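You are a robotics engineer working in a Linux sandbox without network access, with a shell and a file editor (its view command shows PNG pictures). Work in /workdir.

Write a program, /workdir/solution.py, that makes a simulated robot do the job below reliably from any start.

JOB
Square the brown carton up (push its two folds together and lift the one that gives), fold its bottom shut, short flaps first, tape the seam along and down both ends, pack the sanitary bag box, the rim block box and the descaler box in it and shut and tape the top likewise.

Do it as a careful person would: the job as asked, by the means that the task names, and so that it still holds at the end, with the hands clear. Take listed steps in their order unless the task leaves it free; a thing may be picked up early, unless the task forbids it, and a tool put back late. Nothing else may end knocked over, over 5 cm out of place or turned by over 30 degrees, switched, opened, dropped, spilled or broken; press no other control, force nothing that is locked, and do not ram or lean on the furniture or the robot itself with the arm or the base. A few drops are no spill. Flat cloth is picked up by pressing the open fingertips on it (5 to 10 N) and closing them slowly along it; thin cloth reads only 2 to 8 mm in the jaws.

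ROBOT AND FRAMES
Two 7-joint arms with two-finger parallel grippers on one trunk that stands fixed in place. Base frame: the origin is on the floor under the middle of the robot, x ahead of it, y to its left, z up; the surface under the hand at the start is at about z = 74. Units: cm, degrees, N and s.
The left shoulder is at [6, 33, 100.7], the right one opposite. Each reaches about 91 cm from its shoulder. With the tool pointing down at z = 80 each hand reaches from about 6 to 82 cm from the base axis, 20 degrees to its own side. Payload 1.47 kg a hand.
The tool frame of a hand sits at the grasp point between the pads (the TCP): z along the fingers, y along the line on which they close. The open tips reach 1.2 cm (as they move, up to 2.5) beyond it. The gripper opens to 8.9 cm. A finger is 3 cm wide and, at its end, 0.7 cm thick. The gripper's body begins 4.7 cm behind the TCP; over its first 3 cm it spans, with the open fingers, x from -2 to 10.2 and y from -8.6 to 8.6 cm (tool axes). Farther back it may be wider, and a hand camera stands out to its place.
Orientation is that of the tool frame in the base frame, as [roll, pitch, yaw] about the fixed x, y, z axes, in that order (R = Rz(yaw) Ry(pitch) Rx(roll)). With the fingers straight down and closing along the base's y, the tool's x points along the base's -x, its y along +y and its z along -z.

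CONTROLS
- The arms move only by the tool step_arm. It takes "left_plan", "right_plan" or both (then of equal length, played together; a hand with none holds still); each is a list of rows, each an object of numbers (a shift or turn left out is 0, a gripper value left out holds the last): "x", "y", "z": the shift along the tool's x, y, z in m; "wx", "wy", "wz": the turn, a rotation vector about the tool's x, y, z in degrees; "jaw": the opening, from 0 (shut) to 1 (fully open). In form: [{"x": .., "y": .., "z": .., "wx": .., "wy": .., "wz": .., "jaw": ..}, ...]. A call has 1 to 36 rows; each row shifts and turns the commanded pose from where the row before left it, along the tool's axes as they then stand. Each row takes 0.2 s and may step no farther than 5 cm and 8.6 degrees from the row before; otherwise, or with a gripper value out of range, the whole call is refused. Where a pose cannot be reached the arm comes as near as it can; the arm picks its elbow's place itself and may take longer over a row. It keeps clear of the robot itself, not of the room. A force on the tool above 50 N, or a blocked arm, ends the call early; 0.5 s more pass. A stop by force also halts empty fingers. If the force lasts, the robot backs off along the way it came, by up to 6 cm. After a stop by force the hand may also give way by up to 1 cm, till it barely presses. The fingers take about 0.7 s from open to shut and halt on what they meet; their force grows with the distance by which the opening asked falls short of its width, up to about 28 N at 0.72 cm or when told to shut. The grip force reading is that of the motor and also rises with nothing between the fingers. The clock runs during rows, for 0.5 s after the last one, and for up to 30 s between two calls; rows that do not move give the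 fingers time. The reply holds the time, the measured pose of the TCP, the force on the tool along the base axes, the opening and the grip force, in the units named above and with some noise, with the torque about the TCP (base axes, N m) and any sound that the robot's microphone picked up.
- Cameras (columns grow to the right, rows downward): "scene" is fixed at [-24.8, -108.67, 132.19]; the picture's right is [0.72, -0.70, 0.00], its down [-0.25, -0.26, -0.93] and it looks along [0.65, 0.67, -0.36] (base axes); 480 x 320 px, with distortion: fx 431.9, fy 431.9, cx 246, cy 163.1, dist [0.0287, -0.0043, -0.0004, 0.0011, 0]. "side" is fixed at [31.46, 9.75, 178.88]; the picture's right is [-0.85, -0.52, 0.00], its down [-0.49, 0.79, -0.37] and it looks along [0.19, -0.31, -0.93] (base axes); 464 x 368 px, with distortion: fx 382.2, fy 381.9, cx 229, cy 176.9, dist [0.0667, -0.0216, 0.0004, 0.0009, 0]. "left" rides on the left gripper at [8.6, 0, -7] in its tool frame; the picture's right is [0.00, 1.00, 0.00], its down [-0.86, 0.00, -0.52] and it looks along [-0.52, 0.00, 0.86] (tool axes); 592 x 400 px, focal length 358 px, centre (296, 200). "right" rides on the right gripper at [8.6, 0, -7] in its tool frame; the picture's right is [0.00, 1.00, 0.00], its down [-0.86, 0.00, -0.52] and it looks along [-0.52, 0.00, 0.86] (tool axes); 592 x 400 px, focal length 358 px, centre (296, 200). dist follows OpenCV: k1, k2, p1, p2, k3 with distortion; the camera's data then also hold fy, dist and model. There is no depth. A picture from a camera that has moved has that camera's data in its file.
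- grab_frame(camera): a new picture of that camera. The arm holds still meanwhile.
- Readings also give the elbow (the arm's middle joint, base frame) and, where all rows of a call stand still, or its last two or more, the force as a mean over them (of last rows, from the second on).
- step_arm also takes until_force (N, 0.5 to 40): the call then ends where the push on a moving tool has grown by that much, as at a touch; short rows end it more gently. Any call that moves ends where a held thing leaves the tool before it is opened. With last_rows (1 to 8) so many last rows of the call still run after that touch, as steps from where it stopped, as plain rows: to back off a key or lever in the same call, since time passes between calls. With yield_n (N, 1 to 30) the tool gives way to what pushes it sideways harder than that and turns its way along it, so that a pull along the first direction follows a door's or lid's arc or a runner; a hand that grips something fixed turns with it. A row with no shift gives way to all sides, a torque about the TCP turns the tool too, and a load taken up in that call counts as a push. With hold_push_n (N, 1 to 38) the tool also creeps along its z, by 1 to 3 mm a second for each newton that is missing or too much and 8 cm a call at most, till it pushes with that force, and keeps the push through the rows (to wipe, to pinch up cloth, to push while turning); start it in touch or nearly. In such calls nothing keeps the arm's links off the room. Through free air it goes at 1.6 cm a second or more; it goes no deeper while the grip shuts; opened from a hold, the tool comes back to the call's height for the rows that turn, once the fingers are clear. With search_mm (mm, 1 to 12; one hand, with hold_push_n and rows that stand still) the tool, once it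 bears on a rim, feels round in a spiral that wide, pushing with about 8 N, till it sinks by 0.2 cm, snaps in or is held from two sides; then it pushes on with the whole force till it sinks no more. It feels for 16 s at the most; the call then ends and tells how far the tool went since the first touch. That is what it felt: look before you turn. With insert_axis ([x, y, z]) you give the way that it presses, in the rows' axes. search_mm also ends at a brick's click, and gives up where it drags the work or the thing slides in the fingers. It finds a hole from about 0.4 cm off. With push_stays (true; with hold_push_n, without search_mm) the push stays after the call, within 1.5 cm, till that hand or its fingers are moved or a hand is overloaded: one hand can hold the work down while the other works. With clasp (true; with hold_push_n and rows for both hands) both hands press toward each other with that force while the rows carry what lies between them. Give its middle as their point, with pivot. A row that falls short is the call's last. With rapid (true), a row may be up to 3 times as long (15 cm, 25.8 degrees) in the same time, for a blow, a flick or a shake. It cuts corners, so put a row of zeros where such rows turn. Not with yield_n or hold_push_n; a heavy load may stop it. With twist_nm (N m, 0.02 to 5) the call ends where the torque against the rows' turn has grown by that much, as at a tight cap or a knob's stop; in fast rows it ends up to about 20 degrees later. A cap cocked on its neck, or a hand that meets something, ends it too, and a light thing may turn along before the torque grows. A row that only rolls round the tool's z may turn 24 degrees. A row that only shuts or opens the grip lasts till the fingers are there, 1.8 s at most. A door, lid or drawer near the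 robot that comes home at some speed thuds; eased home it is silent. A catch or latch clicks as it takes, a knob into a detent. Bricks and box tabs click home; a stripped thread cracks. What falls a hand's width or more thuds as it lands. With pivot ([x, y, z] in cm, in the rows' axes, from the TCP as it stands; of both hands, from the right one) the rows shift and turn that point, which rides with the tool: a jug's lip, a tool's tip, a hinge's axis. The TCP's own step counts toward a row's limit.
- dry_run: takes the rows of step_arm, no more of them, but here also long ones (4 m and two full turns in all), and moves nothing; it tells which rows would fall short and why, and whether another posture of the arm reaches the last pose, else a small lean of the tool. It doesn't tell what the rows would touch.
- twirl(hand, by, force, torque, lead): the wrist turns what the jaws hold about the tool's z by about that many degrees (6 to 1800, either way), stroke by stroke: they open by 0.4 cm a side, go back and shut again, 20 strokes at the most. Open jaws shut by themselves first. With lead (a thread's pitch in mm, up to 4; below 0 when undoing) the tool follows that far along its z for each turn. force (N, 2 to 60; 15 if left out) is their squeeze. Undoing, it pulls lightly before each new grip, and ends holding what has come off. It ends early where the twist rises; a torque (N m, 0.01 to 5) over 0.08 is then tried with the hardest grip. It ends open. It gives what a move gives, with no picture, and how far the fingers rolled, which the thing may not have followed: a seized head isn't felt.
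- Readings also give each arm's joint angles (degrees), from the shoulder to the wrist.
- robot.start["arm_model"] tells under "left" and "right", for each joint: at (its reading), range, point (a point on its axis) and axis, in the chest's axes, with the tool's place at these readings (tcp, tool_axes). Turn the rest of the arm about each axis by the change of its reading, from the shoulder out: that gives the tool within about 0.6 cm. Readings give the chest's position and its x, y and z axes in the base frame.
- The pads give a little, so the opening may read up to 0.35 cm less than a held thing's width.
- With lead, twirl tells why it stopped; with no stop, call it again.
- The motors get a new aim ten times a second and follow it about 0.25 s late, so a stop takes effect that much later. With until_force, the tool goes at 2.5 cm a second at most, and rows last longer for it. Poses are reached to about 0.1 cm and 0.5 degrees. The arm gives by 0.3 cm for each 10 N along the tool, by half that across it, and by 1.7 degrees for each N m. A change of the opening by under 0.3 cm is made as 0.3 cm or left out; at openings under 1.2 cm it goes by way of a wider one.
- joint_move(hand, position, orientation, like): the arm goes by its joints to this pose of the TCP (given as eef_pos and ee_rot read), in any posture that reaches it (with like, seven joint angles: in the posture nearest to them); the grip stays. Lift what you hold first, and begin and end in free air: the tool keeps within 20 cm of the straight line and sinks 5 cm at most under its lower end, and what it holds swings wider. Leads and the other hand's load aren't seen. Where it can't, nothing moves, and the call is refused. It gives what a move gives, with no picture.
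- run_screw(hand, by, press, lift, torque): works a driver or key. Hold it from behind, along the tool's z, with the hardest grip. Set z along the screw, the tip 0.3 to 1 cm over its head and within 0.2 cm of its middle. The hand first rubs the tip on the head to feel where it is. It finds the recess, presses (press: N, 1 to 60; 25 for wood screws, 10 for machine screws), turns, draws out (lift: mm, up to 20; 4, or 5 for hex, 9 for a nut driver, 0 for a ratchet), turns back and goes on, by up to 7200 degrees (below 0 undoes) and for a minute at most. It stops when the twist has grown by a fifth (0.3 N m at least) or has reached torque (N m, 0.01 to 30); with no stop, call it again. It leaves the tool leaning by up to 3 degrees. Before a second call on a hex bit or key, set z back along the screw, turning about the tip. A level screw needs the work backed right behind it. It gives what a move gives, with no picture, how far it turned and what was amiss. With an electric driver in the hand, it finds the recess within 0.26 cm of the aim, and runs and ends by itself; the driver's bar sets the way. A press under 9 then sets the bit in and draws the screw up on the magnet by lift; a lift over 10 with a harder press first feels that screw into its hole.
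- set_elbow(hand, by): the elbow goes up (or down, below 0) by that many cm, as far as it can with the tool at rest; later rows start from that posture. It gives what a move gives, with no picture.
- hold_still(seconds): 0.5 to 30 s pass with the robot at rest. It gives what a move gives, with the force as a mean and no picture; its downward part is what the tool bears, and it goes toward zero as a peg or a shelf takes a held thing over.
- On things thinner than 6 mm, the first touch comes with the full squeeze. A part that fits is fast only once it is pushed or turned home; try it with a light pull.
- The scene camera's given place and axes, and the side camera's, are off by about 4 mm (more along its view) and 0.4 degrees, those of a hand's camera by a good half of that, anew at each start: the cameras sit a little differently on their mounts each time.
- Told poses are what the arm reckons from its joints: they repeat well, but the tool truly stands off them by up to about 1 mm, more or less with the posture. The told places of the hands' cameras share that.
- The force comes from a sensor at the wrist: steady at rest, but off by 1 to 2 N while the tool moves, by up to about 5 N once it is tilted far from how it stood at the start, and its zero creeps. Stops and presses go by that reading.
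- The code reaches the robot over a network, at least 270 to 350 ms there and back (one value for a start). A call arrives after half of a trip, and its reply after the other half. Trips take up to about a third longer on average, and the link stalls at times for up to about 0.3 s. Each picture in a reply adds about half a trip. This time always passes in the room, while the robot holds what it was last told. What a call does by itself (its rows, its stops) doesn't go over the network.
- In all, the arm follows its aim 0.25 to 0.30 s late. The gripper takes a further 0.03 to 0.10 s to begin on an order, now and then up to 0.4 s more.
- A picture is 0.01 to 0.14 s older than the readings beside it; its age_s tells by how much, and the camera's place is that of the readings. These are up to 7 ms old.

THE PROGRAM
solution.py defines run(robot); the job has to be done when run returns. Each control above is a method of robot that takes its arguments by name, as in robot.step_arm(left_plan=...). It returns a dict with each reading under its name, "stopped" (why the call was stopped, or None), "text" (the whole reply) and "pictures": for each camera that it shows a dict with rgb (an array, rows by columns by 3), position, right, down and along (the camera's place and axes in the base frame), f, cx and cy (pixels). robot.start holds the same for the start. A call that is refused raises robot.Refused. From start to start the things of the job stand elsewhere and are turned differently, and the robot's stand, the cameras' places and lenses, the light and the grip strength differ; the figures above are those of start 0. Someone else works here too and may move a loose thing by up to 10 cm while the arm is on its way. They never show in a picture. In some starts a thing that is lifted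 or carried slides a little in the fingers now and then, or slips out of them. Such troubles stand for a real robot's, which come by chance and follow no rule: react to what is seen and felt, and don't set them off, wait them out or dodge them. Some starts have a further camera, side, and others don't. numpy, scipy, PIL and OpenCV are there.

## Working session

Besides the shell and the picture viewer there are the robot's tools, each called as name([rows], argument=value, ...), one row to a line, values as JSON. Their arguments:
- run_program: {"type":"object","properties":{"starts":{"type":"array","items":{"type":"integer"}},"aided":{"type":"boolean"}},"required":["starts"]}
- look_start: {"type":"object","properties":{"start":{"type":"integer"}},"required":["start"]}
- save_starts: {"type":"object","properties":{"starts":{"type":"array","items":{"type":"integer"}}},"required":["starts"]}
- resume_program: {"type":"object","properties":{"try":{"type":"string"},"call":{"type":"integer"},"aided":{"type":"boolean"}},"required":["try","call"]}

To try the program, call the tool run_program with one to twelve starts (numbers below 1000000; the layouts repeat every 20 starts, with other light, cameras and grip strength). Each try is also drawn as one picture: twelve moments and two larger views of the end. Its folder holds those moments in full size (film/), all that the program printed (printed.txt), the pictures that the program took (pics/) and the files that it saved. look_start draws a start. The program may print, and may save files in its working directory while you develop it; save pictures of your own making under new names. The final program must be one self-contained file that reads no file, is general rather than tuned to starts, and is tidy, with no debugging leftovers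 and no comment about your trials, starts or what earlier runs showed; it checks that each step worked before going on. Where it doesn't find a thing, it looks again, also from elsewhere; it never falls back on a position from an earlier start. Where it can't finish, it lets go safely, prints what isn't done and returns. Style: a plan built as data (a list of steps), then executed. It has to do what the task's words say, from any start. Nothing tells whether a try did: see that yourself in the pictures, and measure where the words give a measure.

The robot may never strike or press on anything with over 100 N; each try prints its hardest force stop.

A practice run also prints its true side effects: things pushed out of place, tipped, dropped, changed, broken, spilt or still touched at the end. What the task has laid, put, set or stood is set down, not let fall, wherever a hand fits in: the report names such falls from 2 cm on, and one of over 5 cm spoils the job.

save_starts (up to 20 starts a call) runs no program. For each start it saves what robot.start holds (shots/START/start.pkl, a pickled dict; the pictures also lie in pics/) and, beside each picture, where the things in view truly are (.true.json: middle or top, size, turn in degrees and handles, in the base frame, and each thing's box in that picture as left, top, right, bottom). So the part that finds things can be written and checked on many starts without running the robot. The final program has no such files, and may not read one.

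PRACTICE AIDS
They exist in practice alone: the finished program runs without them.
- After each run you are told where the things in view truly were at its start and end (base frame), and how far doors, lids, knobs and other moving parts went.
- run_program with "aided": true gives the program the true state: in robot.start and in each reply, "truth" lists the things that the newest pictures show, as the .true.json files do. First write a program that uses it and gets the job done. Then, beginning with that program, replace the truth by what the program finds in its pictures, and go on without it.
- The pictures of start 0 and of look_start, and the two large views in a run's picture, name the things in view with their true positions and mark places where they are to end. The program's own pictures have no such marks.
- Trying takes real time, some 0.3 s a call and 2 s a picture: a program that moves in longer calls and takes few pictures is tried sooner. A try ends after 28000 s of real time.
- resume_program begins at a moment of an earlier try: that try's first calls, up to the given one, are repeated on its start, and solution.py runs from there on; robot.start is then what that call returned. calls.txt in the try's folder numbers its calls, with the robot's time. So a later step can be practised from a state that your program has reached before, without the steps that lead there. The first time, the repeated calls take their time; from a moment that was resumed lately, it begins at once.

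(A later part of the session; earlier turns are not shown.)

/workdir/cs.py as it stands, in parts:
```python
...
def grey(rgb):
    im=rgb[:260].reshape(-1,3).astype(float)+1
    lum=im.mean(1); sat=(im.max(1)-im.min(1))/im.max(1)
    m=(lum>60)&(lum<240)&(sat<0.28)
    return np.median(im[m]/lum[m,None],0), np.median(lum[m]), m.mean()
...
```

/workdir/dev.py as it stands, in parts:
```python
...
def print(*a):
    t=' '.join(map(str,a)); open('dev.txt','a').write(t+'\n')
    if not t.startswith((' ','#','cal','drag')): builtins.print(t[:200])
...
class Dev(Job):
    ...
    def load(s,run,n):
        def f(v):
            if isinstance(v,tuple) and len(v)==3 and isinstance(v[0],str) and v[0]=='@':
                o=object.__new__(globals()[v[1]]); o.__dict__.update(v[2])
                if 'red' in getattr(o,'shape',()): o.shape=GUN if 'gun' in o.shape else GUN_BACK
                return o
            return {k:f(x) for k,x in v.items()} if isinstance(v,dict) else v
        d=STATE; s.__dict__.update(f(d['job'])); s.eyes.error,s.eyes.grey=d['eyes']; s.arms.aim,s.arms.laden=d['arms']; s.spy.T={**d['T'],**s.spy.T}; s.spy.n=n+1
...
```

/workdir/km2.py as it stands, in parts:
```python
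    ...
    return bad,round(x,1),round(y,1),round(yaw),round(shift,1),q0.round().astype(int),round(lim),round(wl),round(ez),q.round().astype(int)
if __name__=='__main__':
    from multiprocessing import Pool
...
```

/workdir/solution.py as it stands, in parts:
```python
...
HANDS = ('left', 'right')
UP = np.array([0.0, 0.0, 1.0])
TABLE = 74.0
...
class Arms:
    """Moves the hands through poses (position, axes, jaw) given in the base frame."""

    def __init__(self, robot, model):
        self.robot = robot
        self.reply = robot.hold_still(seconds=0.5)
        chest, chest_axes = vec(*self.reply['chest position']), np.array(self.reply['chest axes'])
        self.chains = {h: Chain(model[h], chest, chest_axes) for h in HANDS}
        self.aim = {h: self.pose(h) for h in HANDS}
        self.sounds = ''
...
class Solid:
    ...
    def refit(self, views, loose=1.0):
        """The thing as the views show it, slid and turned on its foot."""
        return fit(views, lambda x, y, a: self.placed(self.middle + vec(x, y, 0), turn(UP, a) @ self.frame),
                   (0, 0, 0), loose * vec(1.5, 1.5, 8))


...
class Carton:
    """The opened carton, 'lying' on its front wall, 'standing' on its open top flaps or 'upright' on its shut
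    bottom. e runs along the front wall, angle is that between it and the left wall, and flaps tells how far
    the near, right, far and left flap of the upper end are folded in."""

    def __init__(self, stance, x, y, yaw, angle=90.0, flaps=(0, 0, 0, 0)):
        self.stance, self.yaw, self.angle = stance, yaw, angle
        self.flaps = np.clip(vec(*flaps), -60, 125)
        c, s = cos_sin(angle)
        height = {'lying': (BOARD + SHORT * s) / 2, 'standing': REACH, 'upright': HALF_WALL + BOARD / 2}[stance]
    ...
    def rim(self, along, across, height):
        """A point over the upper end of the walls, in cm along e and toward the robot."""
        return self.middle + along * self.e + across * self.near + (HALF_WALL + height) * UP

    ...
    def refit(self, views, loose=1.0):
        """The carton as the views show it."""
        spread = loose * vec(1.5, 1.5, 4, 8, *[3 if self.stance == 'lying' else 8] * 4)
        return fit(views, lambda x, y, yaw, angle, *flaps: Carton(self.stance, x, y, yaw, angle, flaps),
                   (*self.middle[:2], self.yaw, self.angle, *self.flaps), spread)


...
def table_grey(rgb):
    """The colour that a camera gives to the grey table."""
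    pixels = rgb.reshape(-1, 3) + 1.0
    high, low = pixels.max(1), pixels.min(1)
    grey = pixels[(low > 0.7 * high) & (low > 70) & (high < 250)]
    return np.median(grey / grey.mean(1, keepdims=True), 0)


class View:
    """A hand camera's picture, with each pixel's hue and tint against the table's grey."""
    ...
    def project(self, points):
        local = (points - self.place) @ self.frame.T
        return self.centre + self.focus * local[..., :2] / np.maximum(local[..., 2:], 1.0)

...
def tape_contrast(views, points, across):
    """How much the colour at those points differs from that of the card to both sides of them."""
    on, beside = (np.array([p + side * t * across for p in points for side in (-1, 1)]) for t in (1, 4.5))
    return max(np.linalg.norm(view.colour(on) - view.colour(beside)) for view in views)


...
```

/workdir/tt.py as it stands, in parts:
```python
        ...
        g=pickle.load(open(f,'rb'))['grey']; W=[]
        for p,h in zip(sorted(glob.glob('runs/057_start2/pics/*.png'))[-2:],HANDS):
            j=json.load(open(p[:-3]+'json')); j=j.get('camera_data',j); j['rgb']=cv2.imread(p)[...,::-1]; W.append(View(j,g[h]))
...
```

run_program(starts=[100,101,102,103,104,105,106,107,108,109], aided=false)

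```text
start 100: the program ran to its end; ended at 797 s after 356 calls; force stops 0; side effects: none; picture: runs/075_start100/film.png
truly, at the start (base frame, cm): brown carton middle [48.3, -17.5, 74.2], turned -81.0 degrees; sanitary bag box middle [64.4, 13.7, 75.4], turned -170.0 degrees; brown carton inside top [43.9, -18.2, 82.8], turned -81.0 degrees; rim block box middle [39.8, 13.3, 76.0], turned -159.0 degrees; descaler box middle [51.5, 14.5, 76.3], turned -100.0 degrees; brown carton front bottom flap middle [39.0, -19.0, 74.2], turned to 0.0 degrees (shut 90.0, open 0.0); brown carton left bottom flap middle [38.8, -15.5, 74.9], turned to 0.0 degrees (shut 90.0, open 0.0); brown carton back bottom flap middle [41.7, -35.8, 75.2], turned to 0.0 degrees (shut 90.0, open 0.0); brown carton left wall middle [47.7, -14.0, 74.9], turned to 2.0 degrees (shut 90.0, open 0.0); brown carton back wall middle [51.0, -34.3, 75.2], turned to 178.0 degrees (shut 90.0, open 0.0); brown carton right bottom flap middle [42.7, -39.2, 74.5], turned to -0.0 degrees (shut 90.0, open 0.0); brown carton right wall middle [51.6, -37.7, 74.5], turned to 2.0 degrees (shut 90.0, open 0.0); brown carton left top flap middle [56.6, -12.6, 74.9], turned to 0.0 degrees (shut 90.0, open 0.0); brown carton front top flap middle [57.5, -16.0, 74.2], turned to 0.0 degrees (shut 90.0, open 0.0); brown carton back top flap middle [60.3, -32.7, 75.2], turned to 0.0 degrees (shut 90.0, open 0.0); red tape gun middle [55.7, -52.7, 76.9], turned -9.0 degrees
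truly, at the end (base frame, cm): brown carton middle [52.0, -25.0, 79.2], turned -121.0 degrees; sanitary bag box middle [48.6, -13.9, 76.1], turned 146.0 degrees; brown carton inside top [44.5, -20.5, 74.8], turned -121.0 degrees; rim block box middle [39.8, -27.4, 76.7], turned 150.0 degrees; descaler box middle [44.2, -20.6, 76.6], turned 148.0 degrees; brown carton left top flap middle [48.6, -14.1, 83.9], turned to 90.0 degrees (shut 90.0, open 0.0); brown carton right top flap middle [40.2, -27.4, 83.9], turned to 90.0 degrees (shut 90.0, open 0.0); brown carton back top flap middle [40.6, -18.7, 84.3], turned to 90.0 degrees (shut 90.0, open 0.0); brown carton left wall middle [50.7, -10.3, 79.2], turned to 88.4 degrees (shut 90.0, open 0.0); brown carton front top flap middle [48.3, -22.8, 84.3], turned to 90.2 degrees (shut 90.0, open 0.0); brown carton right wall middle [38.1, -31.2, 79.2], turned to 88.4 degrees (shut 90.0, open 0.0); brown carton back wall middle [36.9, -16.4, 79.2], turned to 91.6 degrees (shut 90.0, open 0.0)
truly, parts that move: brown carton front bottom flap turns from 90 (shut) to 0 (open) degrees: 0 at the start, 0 to 90 on the way, 90 at the end; brown carton left bottom flap turns from 90 (shut) to 0 (open) degrees: 0 at the start, -0.5 to 117.8 on the way, 89.7 at the end; brown carton back bottom flap turns from 90 (shut) to 0 (open) degrees: 0 at the start, -7.7 to 90.3 on the way, 90 at the end; brown carton left wall turns from 90 (shut) to 0 (open) degrees: 2 at the start, 2 to 135 on the way, 88.4 at the end; brown carton back wall turns from 90 (shut) to 0 (open) degrees: 178 at the start, 45 to 178 on the way, 91.6 at the end; brown carton right bottom flap turns from 90 (shut) to 0 (open) degrees: -0 at the start, -0.5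 to 118.7 on the way, 89.7 at the end; brown carton right wall turns from 90 (shut) to 0 (open) degrees: 2 at the start, 2 to 135 on the way, 88.4 at the end; brown carton left top flap turns from 90 (shut) to 0 (open) degrees: 0 at the start, -0.4 to 116.9 on the way, 90 at the end
The carton is packed, shut and taped.

start 101: the program ran to its end; ended at 804 s after 356 calls; force stops 0; side effects: none; picture: runs/075_start101/film.png
truly, at the start (base frame, cm): brown carton middle [47.6, -11.6, 74.2], turned -108.0 degrees; sanitary bag box middle [58.8, 11.9, 75.4], turned 88.0 degrees; brown carton inside top [43.4, -10.2, 82.8], turned -108.0 degrees; rim block box middle [33.9, 16.1, 76.0], turned 83.0 degrees; descaler box middle [44.2, 9.6, 76.3], turned 77.0 degrees; brown carton back wall middle [42.4, -27.7, 75.2], turned to 178.0 degrees (shut 90.0, open 0.0); brown carton back bottom flap middle [33.4, -24.8, 75.2], turned to 0.0 degrees (shut 90.0, open 0.0); brown carton front bottom flap middle [38.7, -8.7, 74.2], turned to 0.0 degrees (shut 90.0, open 0.0); brown carton left wall middle [48.7, -8.2, 74.9], turned to 2.0 degrees (shut 90.0, open 0.0); brown carton left bottom flap middle [40.2, -5.4, 74.9], turned to 0.0 degrees (shut 90.0, open 0.0); brown carton back top flap middle [51.3, -30.6, 75.2], turned to 0.0 degrees (shut 90.0, open 0.0); brown carton front top flap middle [56.6, -14.5, 74.2], turned to 0.0 degrees (shut 90.0, open 0.0); brown carton left top flap middle [57.3, -11.0, 74.9], turned to 0.0 degrees (shut 90.0, open 0.0); red tape gun middle [50.7, -53.5, 76.9], turned -4.0 degrees
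truly, at the end (base frame, cm): brown carton middle [50.6, -24.9, 79.2], turned -124.0 degrees; sanitary bag box middle [47.3, -13.2, 76.1], turned -35.0 degrees; brown carton inside top [43.4, -20.0, 74.8], turned -124.0 degrees; rim block box middle [38.3, -26.5, 76.7], turned -33.0 degrees; descaler box middle [42.9, -19.8, 76.6], turned -35.0 degrees; brown carton left top flap middle [47.8, -13.8, 83.9], turned to 90.0 degrees (shut 90.0, open 0.0); brown carton right top flap middle [38.8, -26.7, 83.9], turned to 90.0 degrees (shut 90.0, open 0.0); brown carton back top flap middle [39.5, -18.0, 84.3], turned to 90.3 degrees (shut 90.0, open 0.0); brown carton left wall middle [50.1, -10.1, 79.2], turned to 88.3 degrees (shut 90.0, open 0.0); brown carton front top flap middle [47.0, -22.5, 84.3], turned to 90.2 degrees (shut 90.0, open 0.0); brown carton right wall middle [36.4, -30.3, 79.2], turned to 88.3 degrees (shut 90.0, open 0.0); red tape gun middle [50.3, -53.5, 76.9], turned -3.0 degrees; brown carton back wall middle [35.9, -15.6, 79.2], turned to 91.7 degrees (shut 90.0, open 0.0)
truly, parts that move: brown carton back wall turns from 90 (shut) to 0 (open) degrees: 178 at the start, 45 to 178 on the way, 91.7 at the end; brown carton back bottom flap turns from 90 (shut) to 0 (open) degrees: 0 at the start, -7.9 to 90.3 on the way, 90 at the end; brown carton front bottom flap turns from 90 (shut) to 0 (open) degrees: 0 at the start, 0 to 90.3 on the way, 90 at the end; brown carton left wall turns from 90 (shut) to 0 (open) degrees: 2 at the start, 2 to 135 on the way, 88.3 at the end; brown carton left bottom flap turns from 90 (shut) to 0 (open) degrees: 0 at the start, -0.7 to 117.2 on the way, 89.7 at the end; brown carton back top flap turns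 from 90 (shut) to 0 (open) degrees: 0 at the start, -47.8 to 90.3 on the way, 90.3 at the end; brown carton front top flap turns from 90 (shut) to 0 (open) degrees: 0 at the start, -50.6 to 90.3 on the way, 90.2 at the end; brown carton left top flap turns from 90 (shut) to 0 (open) degrees: 0 at the start, -0.5 to 115.8 on the way, 90 at the end
The carton is packed, shut and taped.

start 102: the program ran to its end; ended at 872 s after 384 calls; force stops 0; side effects: none; picture: runs/075_start102/film.png
truly, at the start (base frame, cm): brown carton middle [40.5, -6.5, 74.2], turned -90.0 degrees; sanitary bag box middle [51.5, 19.0, 75.4], turned -90.0 degrees; brown carton inside top [36.0, -6.5, 82.8], turned -90.0 degrees; rim block box middle [29.8, 15.5, 76.0], turned -4.0 degrees; descaler box middle [42.7, 22.7, 76.3], turned -23.0 degrees; brown carton left top flap middle [49.5, -3.0, 74.9], turned to 0.0 degrees (shut 90.0, open 0.0); brown carton left wall middle [40.5, -3.0, 74.9], turned to 2.0 degrees (shut 90.0, open 0.0); brown carton front top flap middle [49.9, -6.5, 74.2], turned to 0.0 degrees (shut 90.0, open 0.0); brown carton back wall middle [40.5, -23.5, 75.2], turned to 178.0 degrees (shut 90.0, open 0.0); brown carton back top flap middle [49.9, -23.5, 75.2], turned to 0.0 degrees (shut 90.0, open 0.0); carton leaflet middle [70.5, -15.0, 87.3], turned -90.0 degrees; brown carton left bottom flap middle [31.5, -3.0, 74.9], turned to 0.0 degrees (shut 90.0, open 0.0); brown carton front bottom flap middle [31.1, -6.5, 74.2], turned to 0.0 degrees (shut 90.0, open 0.0); brown carton right top flap middle [49.5, -27.0, 74.5], turned to -0.0 degrees (shut 90.0, open 0.0); brown carton right wall middle [40.5, -27.0, 74.5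], turned to 2.0 degrees (shut 90.0, open 0.0); brown carton back bottom flap middle [31.1, -23.5, 75.2], turned to 0.0 degrees (shut 90.0, open 0.0)
truly, at the end (base frame, cm): brown carton middle [51.2, -24.9, 79.2], turned -120.0 degrees; sanitary bag box middle [47.2, -13.6, 76.1], turned 149.0 degrees; rim block box middle [39.2, -27.5, 76.7], turned -30.0 degrees; descaler box middle [43.5, -20.5, 76.6], turned -30.0 degrees; brown carton left top flap middle [47.7, -13.7, 83.9], turned to 90.0 degrees (shut 90.0, open 0.0); brown carton right top flap middle [39.7, -27.3, 83.9], turned to 90.0 degrees (shut 90.0, open 0.0); brown carton back top flap middle [39.9, -18.3, 84.3], turned to 90.3 degrees (shut 90.0, open 0.0); brown carton left wall middle [49.9, -10.0, 79.2], turned to 89.8 degrees (shut 90.0, open 0.0); brown carton front top flap middle [47.5, -22.7, 84.3], turned to 90.2 degrees (shut 90.0, open 0.0); brown carton right wall middle [37.5, -31.0, 79.2], turned to 89.8 degrees (shut 90.0, open 0.0); red tape gun middle [45.4, -47.8, 76.9], turned 0.0 degrees; carton leaflet middle [70.5, -15.0, 87.3], turned -90.0 degrees; brown carton back wall middle [36.2, -16.1, 79.2], turned to 90.2 degrees (shut 90.0, open 0.0)
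truly, parts that move: brown carton left top flap turns from 90 (shut) to 0 (open) degrees: 0 at the start, -0.3 to 115 on the way, 90 at the end; brown carton left wall turns from 90 (shut) to 0 (open) degrees: 2 at the start, 2 to 135 on the way, 89.8 at the end; brown carton front top flap turns from 90 (shut) to 0 (open) degrees: 0 at the start, -49.8 to 90.3 on the way, 90.2 at the end; brown carton back wall turns from 90 (shut) to 0 (open) degrees: 178 at the start, 45 to 178 on the way, 90.2 at the end; brown carton back top flap turns from 90 (shut) to 0 (open) degrees: 0 at the start, -47.6 to 90.3 on the way, 90.3 at the end; brown carton left bottom flap turns from 90 (shut) to 0 (open) degrees: 0 at the start, -1.1 to 117 on the way, 89.7 at the end; brown carton front bottom flap turns from 90 (shut) to 0 (open) degrees: 0 at the start, 0 to 90.3 on the way, 90 at the end; brown carton right top flap turns from 90 (shut) to 0 (open) degrees: -0 at the start, -0 to 120 on the way, 90 at the end
Could not stand the carton up: the left arm did not take the posture that was asked for.
Could not put the tape gun back after the bottom: a move was stopped: stopped in row 18 (right hand): the held thing left the tool; the commanded pose is now the measured one.
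The carton is packed, shut and taped.

start 103: the program ran to its end; ended at 820 s after 375 calls; force stops 0; side effects: none; picture: runs/075_start103/film.png
truly, at the start (base frame, cm): brown carton middle [41.5, -14.0, 74.2], turned -88.0 degrees; sanitary bag box middle [55.2, 9.5, 75.4], turned 135.0 degrees; brown carton inside top [37.1, -14.1, 82.8], turned -88.0 degrees; rim block box middle [28.0, 12.6, 76.0], turned 157.0 degrees; descaler box middle [40.5, 8.8, 76.3], turned -140.0 degrees; brown carton back wall middle [42.0, -30.9, 75.2], turned to 178.0 degrees (shut 90.0, open 0.0); brown carton left wall middle [41.4, -10.5, 74.9], turned to 2.0 degrees (shut 90.0, open 0.0); brown carton back bottom flap middle [32.6, -31.2, 75.2], turned to 0.0 degrees (shut 90.0, open 0.0); brown carton front bottom flap middle [32.1, -14.2, 74.2], turned to 0.0 degrees (shut 90.0, open 0.0); brown carton back top flap middle [51.4, -30.7, 75.2], turned to 0.0 degrees (shut 90.0, open 0.0); brown carton left bottom flap middle [32.4, -10.7, 74.9], turned to 0.0 degrees (shut 90.0, open 0.0); brown carton front top flap middle [50.9, -13.7, 74.2], turned to 0.0 degrees (shut 90.0, open 0.0); brown carton left top flap middle [50.4, -10.2, 74.9], turned to 0.0 degrees (shut 90.0, open 0.0); carton leaflet middle [70.0, -21.2, 87.3], turned -88.0 degrees; red tape gun middle [46.8, -52.1, 76.9], turned 6.0 degrees
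truly, at the end (base frame, cm): brown carton middle [51.6, -25.0, 79.2], turned -121.0 degrees; sanitary bag box middle [48.1, -13.7, 76.1], turned 149.0 degrees; brown carton inside top [44.2, -20.6, 74.8], turned -121.0 degrees; rim block box middle [39.7, -27.5, 76.7], turned 151.0 degrees; descaler box middle [43.9, -20.5, 76.6], turned 149.0 degrees; brown carton left top flap middle [48.2, -14.0, 83.9], turned to 90.0 degrees (shut 90.0, open 0.0); brown carton right top flap middle [39.9, -27.4, 83.9], turned to 90.0 degrees (shut 90.0, open 0.0); brown carton back top flap middle [40.2, -18.6, 84.3], turned to 90.3 degrees (shut 90.0, open 0.0); brown carton left wall middle [50.3, -10.3, 79.2], turned to 88.6 degrees (shut 90.0, open 0.0); brown carton front top flap middle [47.9, -22.8, 84.3], turned to 90.2 degrees (shut 90.0, open 0.0); brown carton right wall middle [37.8, -31.2, 79.2], turned to 88.6 degrees (shut 90.0, open 0.0); red tape gun middle [46.5, -52.1, 76.9], turned 6.0 degrees; brown carton back wall middle [36.5, -16.4, 79.2], turned to 91.4 degrees (shut 90.0, open 0.0)
truly, parts that move: brown carton back wall turns from 90 (shut) to 0 (open) degrees: 178 at the start, 45 to 178 on the way, 91.4 at the end; brown carton left wall turns from 90 (shut) to 0 (open) degrees: 2 at the start, 2 to 135 on the way, 88.6 at the end; brown carton back bottom flap turns from 90 (shut) to 0 (open) degrees: 0 at the start, -7.9 to 90.3 on the way, 90 at the end; brown carton front bottom flap turns from 90 (shut) to 0 (open) degrees: 0 at the start, 0 to 90.3 on the way, 90 at the end; brown carton back top flap turns from 90 (shut) to 0 (open) degrees: 0 at the start, -47.2 to 90.3 on the way, 90.3 at the end; brown carton left bottom flap turns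 from 90 (shut) to 0 (open) degrees: 0 at the start, -0.8 to 115.9 on the way, 89.7 at the end; brown carton front top flap turns from 90 (shut) to 0 (open) degrees: 0 at the start, -50.2 to 90.3 on the way, 90.2 at the end; brown carton left top flap turns from 90 (shut) to 0 (open) degrees: 0 at the start, -0.3 to 115.2 on the way, 90 at the end
Could not put the tape gun back after the bottom: a move was stopped: stopped in row 16 (right hand): the held thing left the tool; the commanded pose is now the measured one.
The carton is packed, shut and taped.

start 104: the program ran to its end; ended at 788 s after 356 calls; force stops 0; side effects: none; picture: runs/075_start104/film.png
truly, at the start (base frame, cm): brown carton middle [38.8, -15.3, 74.2], turned -84.0 degrees; sanitary bag box middle [52.4, 10.3, 75.4], turned -178.0 degrees; brown carton inside top [34.4, -15.7, 82.8], turned -84.0 degrees; rim block box middle [28.5, 11.9, 76.0], turned 111.0 degrees; descaler box middle [39.0, 17.3, 76.3], turned -73.0 degrees; brown carton back wall middle [40.6, -32.1, 75.2], turned to 178.0 degrees (shut 90.0, open 0.0); brown carton left top flap middle [47.4, -10.8, 74.9], turned to 0.0 degrees (shut 90.0, open 0.0); brown carton left wall middle [38.5, -11.8, 74.9], turned to 2.0 degrees (shut 90.0, open 0.0); brown carton back top flap middle [49.9, -31.2, 75.2], turned to 0.0 degrees (shut 90.0, open 0.0); brown carton back bottom flap middle [31.3, -33.1, 75.2], turned to 0.0 degrees (shut 90.0, open 0.0); brown carton front top flap middle [48.2, -14.3, 74.2], turned to 0.0 degrees (shut 90.0, open 0.0); brown carton front bottom flap middle [29.5, -16.2, 74.2], turned to 0.0 degrees (shut 90.0, open 0.0); brown carton left bottom flap middle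 [29.5, -12.7, 74.9], turned to 0.0 degrees (shut 90.0, open 0.0); red tape gun middle [45.9, -52.4, 76.9], turned 7.0 degrees
truly, at the end (base frame, cm): brown carton middle [50.7, -25.4, 79.2], turned -121.0 degrees; sanitary bag box middle [47.2, -14.1, 76.1], turned 148.0 degrees; brown carton inside top [43.3, -20.9, 74.8], turned -121.0 degrees; rim block box middle [38.8, -27.7, 76.7], turned -30.0 degrees; brown carton left top flap middle [47.4, -14.4, 83.9], turned to 90.0 degrees (shut 90.0, open 0.0); brown carton right top flap middle [39.0, -27.7, 83.9], turned to 90.0 degrees (shut 90.0, open 0.0); brown carton back top flap middle [39.4, -18.9, 84.3], turned to 90.3 degrees (shut 90.0, open 0.0); brown carton front top flap middle [47.0, -23.2, 84.3], turned to 90.2 degrees (shut 90.0, open 0.0); brown carton left wall middle [49.5, -10.6, 79.2], turned to 88.7 degrees (shut 90.0, open 0.0); brown carton right wall middle [36.9, -31.5, 79.2], turned to 88.7 degrees (shut 90.0, open 0.0); red tape gun middle [45.4, -52.4, 76.9], turned 9.0 degrees
truly, parts that move: brown carton back wall turns from 90 (shut) to 0 (open) degrees: 178 at the start, 45 to 178 on the way, 91.3 at the end; brown carton left top flap turns from 90 (shut) to 0 (open) degrees: 0 at the start, -0.2 to 115.9 on the way, 90 at the end; brown carton left wall turns from 90 (shut) to 0 (open) degrees: 2 at the start, 2 to 135 on the way, 88.7 at the end; brown carton back top flap turns from 90 (shut) to 0 (open) degrees: 0 at the start, -46.5 to 90.3 on the way, 90.3 at the end; brown carton back bottom flap turns from 90 (shut) to 0 (open) degrees: 0 at the start, -7.9 to 90.3 on the way, 90 at the end; brown carton front top flap turns from 90 (shut) to 0 (open) degrees: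 0 at the start, -50.4 to 90.3 on the way, 90.2 at the end; brown carton front bottom flap turns from 90 (shut) to 0 (open) degrees: 0 at the start, 0 to 90.3 on the way, 90 at the end; brown carton left bottom flap turns from 90 (shut) to 0 (open) degrees: 0 at the start, -0.5 to 116.4 on the way, 89.7 at the end
The carton is packed, shut and taped.

start 105: the program ran to its end; ended at 802 s after 362 calls; force stops 0; side effects: none; picture: runs/075_start105/film.png
truly, at the start (base frame, cm): brown carton middle [46.7, -14.5, 74.2], turned -83.0 degrees; sanitary bag box middle [58.7, 16.7, 75.4], turned -6.0 degrees; brown carton inside top [42.3, -15.1, 82.8], turned -83.0 degrees; rim block box middle [33.9, 13.3, 76.0], turned 166.0 degrees; descaler box middle [44.7, 18.6, 76.3], turned -89.0 degrees; brown carton left wall middle [46.3, -11.0, 74.9], turned to 2.0 degrees (shut 90.0, open 0.0); brown carton left bottom flap middle [37.4, -12.2, 74.9], turned to 0.0 degrees (shut 90.0, open 0.0); brown carton front bottom flap middle [37.4, -15.7, 74.2], turned to 0.0 degrees (shut 90.0, open 0.0); brown carton back wall middle [48.9, -31.4, 75.2], turned to 178.0 degrees (shut 90.0, open 0.0); brown carton left top flap middle [55.2, -9.9, 74.9], turned to 0.0 degrees (shut 90.0, open 0.0); brown carton back bottom flap middle [39.6, -32.6, 75.2], turned to 0.0 degrees (shut 90.0, open 0.0); brown carton front top flap middle [56.0, -13.3, 74.2], turned to 0.0 degrees (shut 90.0, open 0.0); brown carton right bottom flap middle [40.4, -36.0, 74.5], turned to -0.0 degrees (shut 90.0, open 0.0); brown carton back top flap middle [58.2, -30.2, 75.2], turned to 0.0 degrees (shut 90.0, open 0.0); red tape gun middle [51.1, -49.4, 76.9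], turned -5.0 degrees; carton leaflet middle [81.3, -19.4, 87.3], turned -90.0 degrees
truly, at the end (base frame, cm): brown carton middle [51.4, -24.7, 79.2], turned -121.0 degrees; sanitary bag box middle [47.9, -13.6, 76.1], turned -32.0 degrees; brown carton inside top [44.0, -20.2, 74.8], turned -121.0 degrees; rim block box middle [39.2, -27.1, 76.7], turned 150.0 degrees; descaler box middle [43.7, -20.3, 76.6], turned 149.0 degrees; brown carton left top flap middle [48.0, -13.8, 83.9], turned to 90.0 degrees (shut 90.0, open 0.0); brown carton right top flap middle [39.7, -27.1, 83.9], turned to 90.0 degrees (shut 90.0, open 0.0); brown carton back top flap middle [40.0, -18.4, 84.3], turned to 90.3 degrees (shut 90.0, open 0.0); brown carton left wall middle [50.2, -10.0, 79.2], turned to 88.4 degrees (shut 90.0, open 0.0); brown carton front top flap middle [47.7, -22.5, 84.3], turned to 90.2 degrees (shut 90.0, open 0.0); brown carton right wall middle [37.6, -30.9, 79.2], turned to 88.4 degrees (shut 90.0, open 0.0); red tape gun middle [51.1, -49.3, 76.9], turned -4.0 degrees; brown carton back wall middle [36.3, -16.1, 79.2], turned to 91.6 degrees (shut 90.0, open 0.0)
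truly, parts that move: brown carton left wall turns from 90 (shut) to 0 (open) degrees: 2 at the start, 2 to 135 on the way, 88.4 at the end; brown carton left bottom flap turns from 90 (shut) to 0 (open) degrees: 0 at the start, -0.3 to 115.7 on the way, 89.7 at the end; brown carton front bottom flap turns from 90 (shut) to 0 (open) degrees: 0 at the start, 0 to 90.3 on the way, 90 at the end; brown carton back wall turns from 90 (shut) to 0 (open) degrees: 178 at the start, 45 to 178 on the way, 91.6 at the end; brown carton left top flap turns from 90 (shut) to 0 (open) degrees: 0 at the start, -0.5 to 116.9 on the way, 90 at the end; brown carton back bottom flap turns from 90 (shut) to 0 (open) degrees: 0 at the start, -7.9 to 90.3 on the way, 90 at the end; brown carton front top flap turns from 90 (shut) to 0 (open) degrees: 0 at the start, -50.2 to 90.3 on the way, 90.2 at the end; brown carton right bottom flap turns from 90 (shut) to 0 (open) degrees: -0 at the start, -0.2 to 119.3 on the way, 89.7 at the end
The carton is packed, shut and taped.

start 106: the program ran to its end; ended at 787 s after 357 calls; force stops 0; side effects: none; picture: runs/075_start106/film.png
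truly, at the start (base frame, cm): brown carton middle [45.5, -16.5, 74.2], turned -90.0 degrees; sanitary bag box middle [58.9, 6.5, 75.4], turned 23.0 degrees; brown carton inside top [41.0, -16.5, 82.8], turned -90.0 degrees; rim block box middle [32.6, 11.9, 76.0], turned -24.0 degrees; descaler box middle [45.1, 6.4, 76.3], turned -51.0 degrees; brown carton back wall middle [45.5, -33.5, 75.2], turned to 178.0 degrees (shut 90.0, open 0.0); brown carton back top flap middle [54.9, -33.5, 75.2], turned to 0.0 degrees (shut 90.0, open 0.0); brown carton right wall middle [45.5, -37.0, 74.5], turned to 2.0 degrees (shut 90.0, open 0.0); brown carton back bottom flap middle [36.1, -33.5, 75.2], turned to 0.0 degrees (shut 90.0, open 0.0); brown carton right top flap middle [54.5, -37.0, 74.5], turned to -0.0 degrees (shut 90.0, open 0.0); brown carton right bottom flap middle [36.5, -37.0, 74.5], turned to -0.0 degrees (shut 90.0, open 0.0); brown carton front top flap middle [54.9, -16.5, 74.2], turned to 0.0 degrees (shut 90.0, open 0.0); brown carton left wall middle [45.5, -13.0, 74.9], turned to 2.0 degrees (shut 90.0, open 0.0); brown carton left top flap middle [54.5, -13.0, 74.9], turned to 0.0 degrees (shut 90.0, open 0.0); brown carton front bottom flap middle [36.1, -16.5, 74.2], turned to 0.0 degrees (shut 90.0, open 0.0); brown carton left bottom flap middle [36.5, -13.0, 74.9], turned to 0.0 degrees (shut 90.0, open 0.0)
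truly, at the end (base frame, cm): brown carton middle [51.2, -24.9, 79.2], turned -123.0 degrees; sanitary bag box middle [47.8, -13.4, 76.1], turned -33.0 degrees; brown carton inside top [43.9, -20.1, 74.8], turned -123.0 degrees; rim block box middle [39.6, -26.8, 76.7], turned -31.0 degrees; descaler box middle [43.5, -20.1, 76.6], turned -33.0 degrees; brown carton left top flap middle [48.1, -13.8, 83.9], turned to 90.0 degrees (shut 90.0, open 0.0); brown carton right top flap middle [39.4, -26.9, 83.9], turned to 90.0 degrees (shut 90.0, open 0.0); brown carton back top flap middle [40.0, -18.1, 84.3], turned to 90.2 degrees (shut 90.0, open 0.0); brown carton left wall middle [50.4, -10.1, 79.2], turned to 88.5 degrees (shut 90.0, open 0.0); brown carton front top flap middle [47.5, -22.5, 84.3], turned to 90.2 degrees (shut 90.0, open 0.0); brown carton right wall middle [37.1, -30.6, 79.2], turned to 88.5 degrees (shut 90.0, open 0.0); brown carton back wall middle [36.3, -15.8, 79.2], turned to 91.5 degrees (shut 90.0, open 0.0)
truly, parts that move: brown carton back wall turns from 90 (shut) to 0 (open) degrees: 178 at the start, 45 to 178 on the way, 91.5 at the end; brown carton back top flap turns from 90 (shut) to 0 (open) degrees: 0 at the start, -47.2 to 90.2 on the way, 90.2 at the end; brown carton right wall turns from 90 (shut) to 0 (open) degrees: 2 at the start, 2 to 135 on the way, 88.5 at the end; brown carton back bottom flap turns from 90 (shut) to 0 (open) degrees: 0 at the start, -7.8 to 90.3 on the way, 90 at the end; brown carton right top flap turns from 90 (shut) to 0 (open) degrees: -0 at the start, -0 to 119.6 on the way, 90 at the end; brown carton right bottom flap turns from 90 (shut) to 0 (open) degrees: -0 at the start, -0.3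 to 119.9 on the way, 89.7 at the end; brown carton front top flap turns from 90 (shut) to 0 (open) degrees: 0 at the start, -50.4 to 90.3 on the way, 90.2 at the end; brown carton left wall turns from 90 (shut) to 0 (open) degrees: 2 at the start, 2 to 135 on the way, 88.5 at the end
The carton is packed, shut and taped.

start 107: the program ran to its end; ended at 781 s after 356 calls; force stops 0; side effects: none; picture: runs/075_start107/film.png
truly, at the start (base frame, cm): brown carton middle [48.2, -11.6, 74.2], turned -92.0 degrees; sanitary bag box middle [60.2, 11.7, 75.4], turned -22.0 degrees; brown carton inside top [43.7, -11.4, 82.8], turned -92.0 degrees; rim block box middle [35.1, 10.3, 76.0], turned 139.0 degrees; descaler box middle [47.0, 8.4, 76.3], turned -169.0 degrees; brown carton back top flap middle [56.8, -29.0, 75.2], turned to 0.0 degrees (shut 90.0, open 0.0); brown carton right top flap middle [56.3, -32.5, 74.5], turned to -0.0 degrees (shut 90.0, open 0.0); brown carton back wall middle [47.5, -28.6, 75.2], turned to 178.0 degrees (shut 90.0, open 0.0); brown carton right wall middle [47.3, -32.1, 74.5], turned to 2.0 degrees (shut 90.0, open 0.0); red tape gun middle [50.0, -52.3, 76.9], turned -8.0 degrees; brown carton right bottom flap middle [38.3, -31.7, 74.5], turned to -0.0 degrees (shut 90.0, open 0.0); brown carton back bottom flap middle [38.1, -28.2, 75.2], turned to 0.0 degrees (shut 90.0, open 0.0); carton leaflet middle [78.0, -19.1, 87.3], turned -102.0 degrees; brown carton front top flap middle [57.6, -12.0, 74.2], turned to 0.0 degrees (shut 90.0, open 0.0); brown carton left bottom flap middle [39.4, -7.7, 74.9], turned to 0.0 degrees (shut 90.0, open 0.0); brown carton left wall middle [48.3, -8.1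, 74.9], turned to 2.0 degrees (shut 90.0, open 0.0)
truly, at the end (base frame, cm): brown carton middle [51.2, -24.8, 79.2], turned -122.0 degrees; sanitary bag box middle [47.5, -13.4, 76.1], turned -33.0 degrees; brown carton inside top [43.8, -20.2, 74.8], turned -122.0 degrees; rim block box middle [39.1, -27.2, 76.7], turned 149.0 degrees; descaler box middle [43.5, -20.3, 76.6], turned 148.0 degrees; brown carton left top flap middle [47.9, -13.8, 83.9], turned to 90.0 degrees (shut 90.0, open 0.0); brown carton right top flap middle [39.4, -27.1, 83.9], turned to 90.0 degrees (shut 90.0, open 0.0); brown carton back top flap middle [39.8, -18.4, 84.3], turned to 90.3 degrees (shut 90.0, open 0.0); brown carton left wall middle [50.0, -10.1, 79.2], turned to 88.3 degrees (shut 90.0, open 0.0); brown carton front top flap middle [47.5, -22.5, 84.3], turned to 90.2 degrees (shut 90.0, open 0.0); brown carton right wall middle [37.2, -30.8, 79.2], turned to 88.3 degrees (shut 90.0, open 0.0); red tape gun middle [50.0, -52.4, 76.9], turned -7.0 degrees; brown carton back wall middle [36.1, -16.1, 79.2], turned to 91.7 degrees (shut 90.0, open 0.0)
truly, parts that move: brown carton back top flap turns from 90 (shut) to 0 (open) degrees: 0 at the start, -46.4 to 90.3 on the way, 90.3 at the end; brown carton right top flap turns from 90 (shut) to 0 (open) degrees: -0 at the start, -0 to 118.9 on the way, 90 at the end; brown carton back wall turns from 90 (shut) to 0 (open) degrees: 178 at the start, 45 to 178 on the way, 91.7 at the end; brown carton right wall turns from 90 (shut) to 0 (open) degrees: 2 at the start, 2 to 135 on the way, 88.3 at the end; brown carton right bottom flap turns from 90 (shut) to 0 (open) degrees: -0 at the start, -0 to 119.5 on the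 way, 89.7 at the end; brown carton back bottom flap turns from 90 (shut) to 0 (open) degrees: 0 at the start, -8 to 90.3 on the way, 90 at the end; brown carton front top flap turns from 90 (shut) to 0 (open) degrees: 0 at the start, -49.6 to 90.3 on the way, 90.2 at the end; brown carton left bottom flap turns from 90 (shut) to 0 (open) degrees: 0 at the start, -0.6 to 117.1 on the way, 89.7 at the end
The carton is packed, shut and taped.

start 108: the program ran to its end; ended at 795 s after 356 calls; force stops 0; side effects: none; picture: runs/075_start108/film.png
truly, at the start (base frame, cm): brown carton middle [50.5, -6.5, 74.2], turned -90.0 degrees; sanitary bag box middle [62.8, 22.9, 75.4], turned -14.0 degrees; brown carton inside top [46.0, -6.5, 82.8], turned -90.0 degrees; rim block box middle [43.0, 16.7, 76.0], turned -95.0 degrees; descaler box middle [51.5, 18.0, 76.3], turned -90.0 degrees; brown carton front bottom flap middle [41.1, -6.5, 74.2], turned to 0.0 degrees (shut 90.0, open 0.0); brown carton left bottom flap middle [41.5, -3.0, 74.9], turned to 0.0 degrees (shut 90.0, open 0.0); brown carton left wall middle [50.5, -3.0, 74.9], turned to 2.0 degrees (shut 90.0, open 0.0); brown carton back bottom flap middle [41.1, -23.5, 75.2], turned to 0.0 degrees (shut 90.0, open 0.0); brown carton back wall middle [50.5, -23.5, 75.2], turned to 178.0 degrees (shut 90.0, open 0.0); brown carton right bottom flap middle [41.5, -27.0, 74.5], turned to -0.0 degrees (shut 90.0, open 0.0); brown carton right wall middle [50.5, -27.0, 74.5], turned to 2.0 degrees (shut 90.0, open 0.0); brown carton front top flap middle [59.9, -6.5, 74.2], turned to 0.0 degrees (shut 90.0, open 0.0); brown carton left top flap middle [59.5, -3.0, 74.9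], turned to 0.0 degrees (shut 90.0, open 0.0); brown carton back top flap middle [59.9, -23.5, 75.2], turned to 0.0 degrees (shut 90.0, open 0.0); brown carton right top flap middle [59.5, -27.0, 74.5], turned to -0.0 degrees (shut 90.0, open 0.0)
truly, at the end (base frame, cm): brown carton middle [51.2, -25.4, 79.2], turned -123.0 degrees; sanitary bag box middle [47.8, -14.1, 76.1], turned -35.0 degrees; brown carton inside top [43.9, -20.7, 74.8], turned -123.0 degrees; rim block box middle [38.9, -27.5, 76.7], turned 147.0 degrees; descaler box middle [43.2, -20.8, 76.6], turned 146.0 degrees; brown carton left top flap middle [48.2, -14.4, 83.9], turned to 90.0 degrees (shut 90.0, open 0.0); brown carton right top flap middle [39.4, -27.4, 83.9], turned to 90.0 degrees (shut 90.0, open 0.0); brown carton back top flap middle [40.0, -18.7, 84.3], turned to 90.2 degrees (shut 90.0, open 0.0); brown carton front top flap middle [47.6, -23.1, 84.3], turned to 90.2 degrees (shut 90.0, open 0.0); brown carton left wall middle [50.4, -10.7, 79.2], turned to 88.3 degrees (shut 90.0, open 0.0); brown carton right wall middle [37.1, -31.1, 79.2], turned to 88.3 degrees (shut 90.0, open 0.0)
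truly, parts that move: brown carton front bottom flap turns from 90 (shut) to 0 (open) degrees: 0 at the start, 0 to 90.3 on the way, 90 at the end; brown carton left bottom flap turns from 90 (shut) to 0 (open) degrees: 0 at the start, 0 to 116.4 on the way, 89.7 at the end; brown carton left wall turns from 90 (shut) to 0 (open) degrees: 2 at the start, 2 to 135 on the way, 88.3 at the end; brown carton back bottom flap turns from 90 (shut) to 0 (open) degrees: 0 at the start, -7.8 to 90.3 on the way, 90 at the end; brown carton back wall turns from 90 (shut) to 0 (open) degrees: 178 at the start, 45 to 178 on the way, 91.7 at the end; brown carton right bottom flap turns from 90 (shut) to 0 (open) degrees: -0 at the start, -0.4 to 119.4 on the way, 89.7 at the end; brown carton right wall turns from 90 (shut) to 0 (open) degrees: 2 at the start, 2 to 135 on the way, 88.3 at the end; brown carton front top flap turns from 90 (shut) to 0 (open) degrees: 0 at the start, -51 to 90.3 on the way, 90.2 at the end
The carton is packed, shut and taped.

start 109: the program ran to its end; ended at 813 s after 356 calls; force stops 0; side effects: none; picture: runs/075_start109/film.png
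truly, at the start (base frame, cm): brown carton middle [42.9, -20.4, 74.2], turned -101.0 degrees; sanitary bag box middle [60.0, 4.9, 75.4], turned 159.0 degrees; brown carton inside top [38.5, -19.6, 82.8], turned -101.0 degrees; rim block box middle [34.3, 7.2, 76.0], turned 123.0 degrees; descaler box middle [48.5, 3.6, 76.3], turned -96.0 degrees; brown carton back wall middle [39.7, -37.1, 75.2], turned to 178.0 degrees (shut 90.0, open 0.0); brown carton back bottom flap middle [30.5, -35.3, 75.2], turned to 0.0 degrees (shut 90.0, open 0.0); brown carton right wall middle [39.0, -40.6, 74.5], turned to 2.0 degrees (shut 90.0, open 0.0); brown carton right bottom flap middle [30.2, -38.9, 74.5], turned to -0.0 degrees (shut 90.0, open 0.0); brown carton back top flap middle [48.9, -38.9, 75.2], turned to 0.0 degrees (shut 90.0, open 0.0); brown carton front bottom flap middle [33.7, -18.7, 74.2], turned to 0.0 degrees (shut 90.0, open 0.0); brown carton left wall middle [43.6, -17.0, 74.9], turned to 2.0 degrees (shut 90.0, open 0.0); brown carton right top flap middle [47.9, -42.3, 74.5], turned to -0.0 degrees (shut 90.0, open 0.0); brown carton left bottom flap middle [34.8, -15.3, 74.9], turned to 0.0 degrees (shut 90.0, open 0.0); brown carton front top flap middle [52.1, -22.2, 74.2], turned to 0.0 degrees (shut 90.0, open 0.0); brown carton left top flap middle [52.4, -18.7, 74.9], turned to 0.0 degrees (shut 90.0, open 0.0)
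truly, at the end (base frame, cm): brown carton middle [51.0, -25.3, 79.2], turned -124.0 degrees; sanitary bag box middle [48.1, -13.9, 76.1], turned 145.0 degrees; brown carton inside top [43.8, -20.5, 74.8], turned -124.0 degrees; rim block box middle [39.3, -27.4, 76.7], turned 148.0 degrees; descaler box middle [43.6, -20.6, 76.6], turned 146.0 degrees; brown carton left top flap middle [48.1, -14.2, 83.9], turned to 90.0 degrees (shut 90.0, open 0.0); brown carton right top flap middle [39.2, -27.2, 83.9], turned to 90.0 degrees (shut 90.0, open 0.0); brown carton back top flap middle [39.9, -18.5, 84.3], turned to 90.2 degrees (shut 90.0, open 0.0); brown carton front top flap middle [47.4, -22.9, 84.3], turned to 90.2 degrees (shut 90.0, open 0.0); brown carton left wall middle [50.4, -10.6, 79.2], turned to 88.3 degrees (shut 90.0, open 0.0); brown carton right wall middle [36.9, -30.9, 79.2], turned to 88.3 degrees (shut 90.0, open 0.0)
truly, parts that move: brown carton back wall turns from 90 (shut) to 0 (open) degrees: 178 at the start, 45 to 178 on the way, 91.7 at the end; brown carton back bottom flap turns from 90 (shut) to 0 (open) degrees: 0 at the start, -8.1 to 90.3 on the way, 90 at the end; brown carton right wall turns from 90 (shut) to 0 (open) degrees: 2 at the start, 2 to 135 on the way, 88.3 at the end; brown carton right bottom flap turns from 90 (shut) to 0 (open) degrees: -0 at the start, -0.2 to 118.7 on the way, 89.7 at the end; brown carton back top flap turns from 90 (shut) to 0 (open) degrees: 0 at the start, -47.6 to 90.2 on the way, 90.2 at the end; brown carton front bottom flap turns from 90 (shut) to 0 (open) degrees: 0 at the start, 0 to 90.3 on the way, 90 at the end; brown carton left wall turns from 90 (shut) to 0 (open) degrees: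 2 at the start, 2 to 135 on the way, 88.3 at the end; brown carton right top flap turns from 90 (shut) to 0 (open) degrees: -0 at the start, -0 to 120 on the way, 90 at the end
The carton is packed, shut and taped.
```

```bash
cd /workdir; cp solution.py old/final_075.py; cat runs/075_start100/pics/006_left.json; echo; cat > vf.py <<'EOF'
import warnings; warnings.simplefilter('ignore')
import sys,glob,json,cv2,numpy as np
exec(open('old/final_075.py').read())
def pic(f):
    j=json.load(open(f[:-3]+'json')); j['rgb']=cv2.imread(f)[...,::-1].copy(); return j
def rect(p,v,o,u,w,nu,nw,s=10):
    a,b=np.meshgrid((np.arange(nu*s)+.5)/s-nu/2,(np.arange(nw*s)+.5)/s); P=o+a[...,None]*u+b[...,None]*w
    m=v.project(P).astype(np.float32); return cv2.remap(p['rgb'][...,::-1].copy(),m[...,0],m[...,1],cv2.INTER_LINEAR)
def one(d):
    F=[f for f in sorted(glob.glob(d+'/pics/*.png')) if not f.split('/')[-1].startswith('000') and ('left' in f or 'right' in f)]
    P=[pic(f) for f in F]; H=['left' if 'left' in f else 'right' for f in F]; grey={h:table_grey(P[H.index(h)]['rgb']) for h in HANDS}
    sets={}
    for i in range(len(F)-3):
        z=P[i]['position'][2]-TABLE
        if H[i:i+4]==['left','right']*2 and abs(P[i+1]['position'][2]-TABLE-z)<1.5:
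            if abs(z-40.65)<1: sets['standing']=i
            if abs(z-32.3)<1: sets['upright']=i
    row=[];txt=d[5:]
    for st in ('standing','upright'):
        if st not in sets: row.append(np.zeros((110,100*2+290,3),np.uint8)); continue
        i=sets[st]; V=[View(P[k],grey[H[k]]) for k in range(i,i+4)]
        box=Carton(st,44,-20.5,239,90,(90,90,90,90)).refit(V,1.5).refit(V,.5)
        ims=[];L=[]
        for k,s in ((0,-1),(1,1)):
            ims.append(rect(P[i+k],V[k],box.rim(s*12.35,0,1),box.near,-UP,10,11))
            zs=np.arange(1,9,.2); c=[tape_contrast([V[k]],[box.rim(s*12.35,0,-z)],box.near) for z in zs]; c=np.array(c); ref=np.median(c[2:12]); n=np.argmax(np.r_[c[5:]<ref/2,True])+5; L.append(zs[min(n,len(zs)-1)])
        top=rect(P[i+3],V[3],box.rim(0,-5.5,.2),box.e,box.near,29,11)
        row.append(np.hstack([ims[0],top,ims[1]])); txt+=f' | {st} tails {L[0]:.1f} {L[1]:.1f}'
    im=np.hstack(row).copy(); im=np.clip(im*(150/np.median(im.max(2))),0,255).astype(np.uint8); cv2.putText(im,d.split('start')[1],(105,14),0,.5,(255,255,255),1); return im,txt
if __name__=='__main__':
    from multiprocessing import Pool
    with Pool(2) as p: R=p.map(one,sorted(glob.glob(f'runs/{sys.argv[1]}*')))
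    for r in R: print(r[1])
    cv2.imwrite('v/a.png',np.vstack([np.vstack([r[0],np.zeros((3,980,3),np.uint8)]) for r in R]))
EOF
time python3 vf.py 075
```

```text
{"position": [49.97, 6.07, 121.85], "right": [-1.0, -0.0022, -0.0017], "down": [-0.0022, 1.0, -0.0], "along": [0.0017, -0.0, -1.0], "f": 358.4, "cx": 296.0, "cy": 200.0, "age_s": 0.026}
075_start100 | standing tails 5.8 5.4 | upright tails 8.8 8.8
075_start101 | standing tails 5.8 5.2 | upright tails 8.8 8.8
075_start102 | standing tails 5.8 5.2 | upright tails 8.8 8.8
075_start103 | standing tails 5.8 5.2 | upright tails 8.8 8.0
075_start104 | standing tails 6.2 5.8 | upright tails 8.8 8.8
075_start105 | standing tails 5.8 5.8 | upright tails 8.8 8.8
075_start106 | standing tails 6.0 5.8 | upright tails 8.8 8.8
075_start107 | standing tails 6.2 6.2 | upright tails 8.8 8.8
075_start108 | standing tails 5.8 4.8 | upright tails 8.8 8.8
075_start109 | standing tails 6.6 6.2 | upright tails 8.8 8.8
real	0m33.600s
user	0m54.986s
sys	0m0.561s
```

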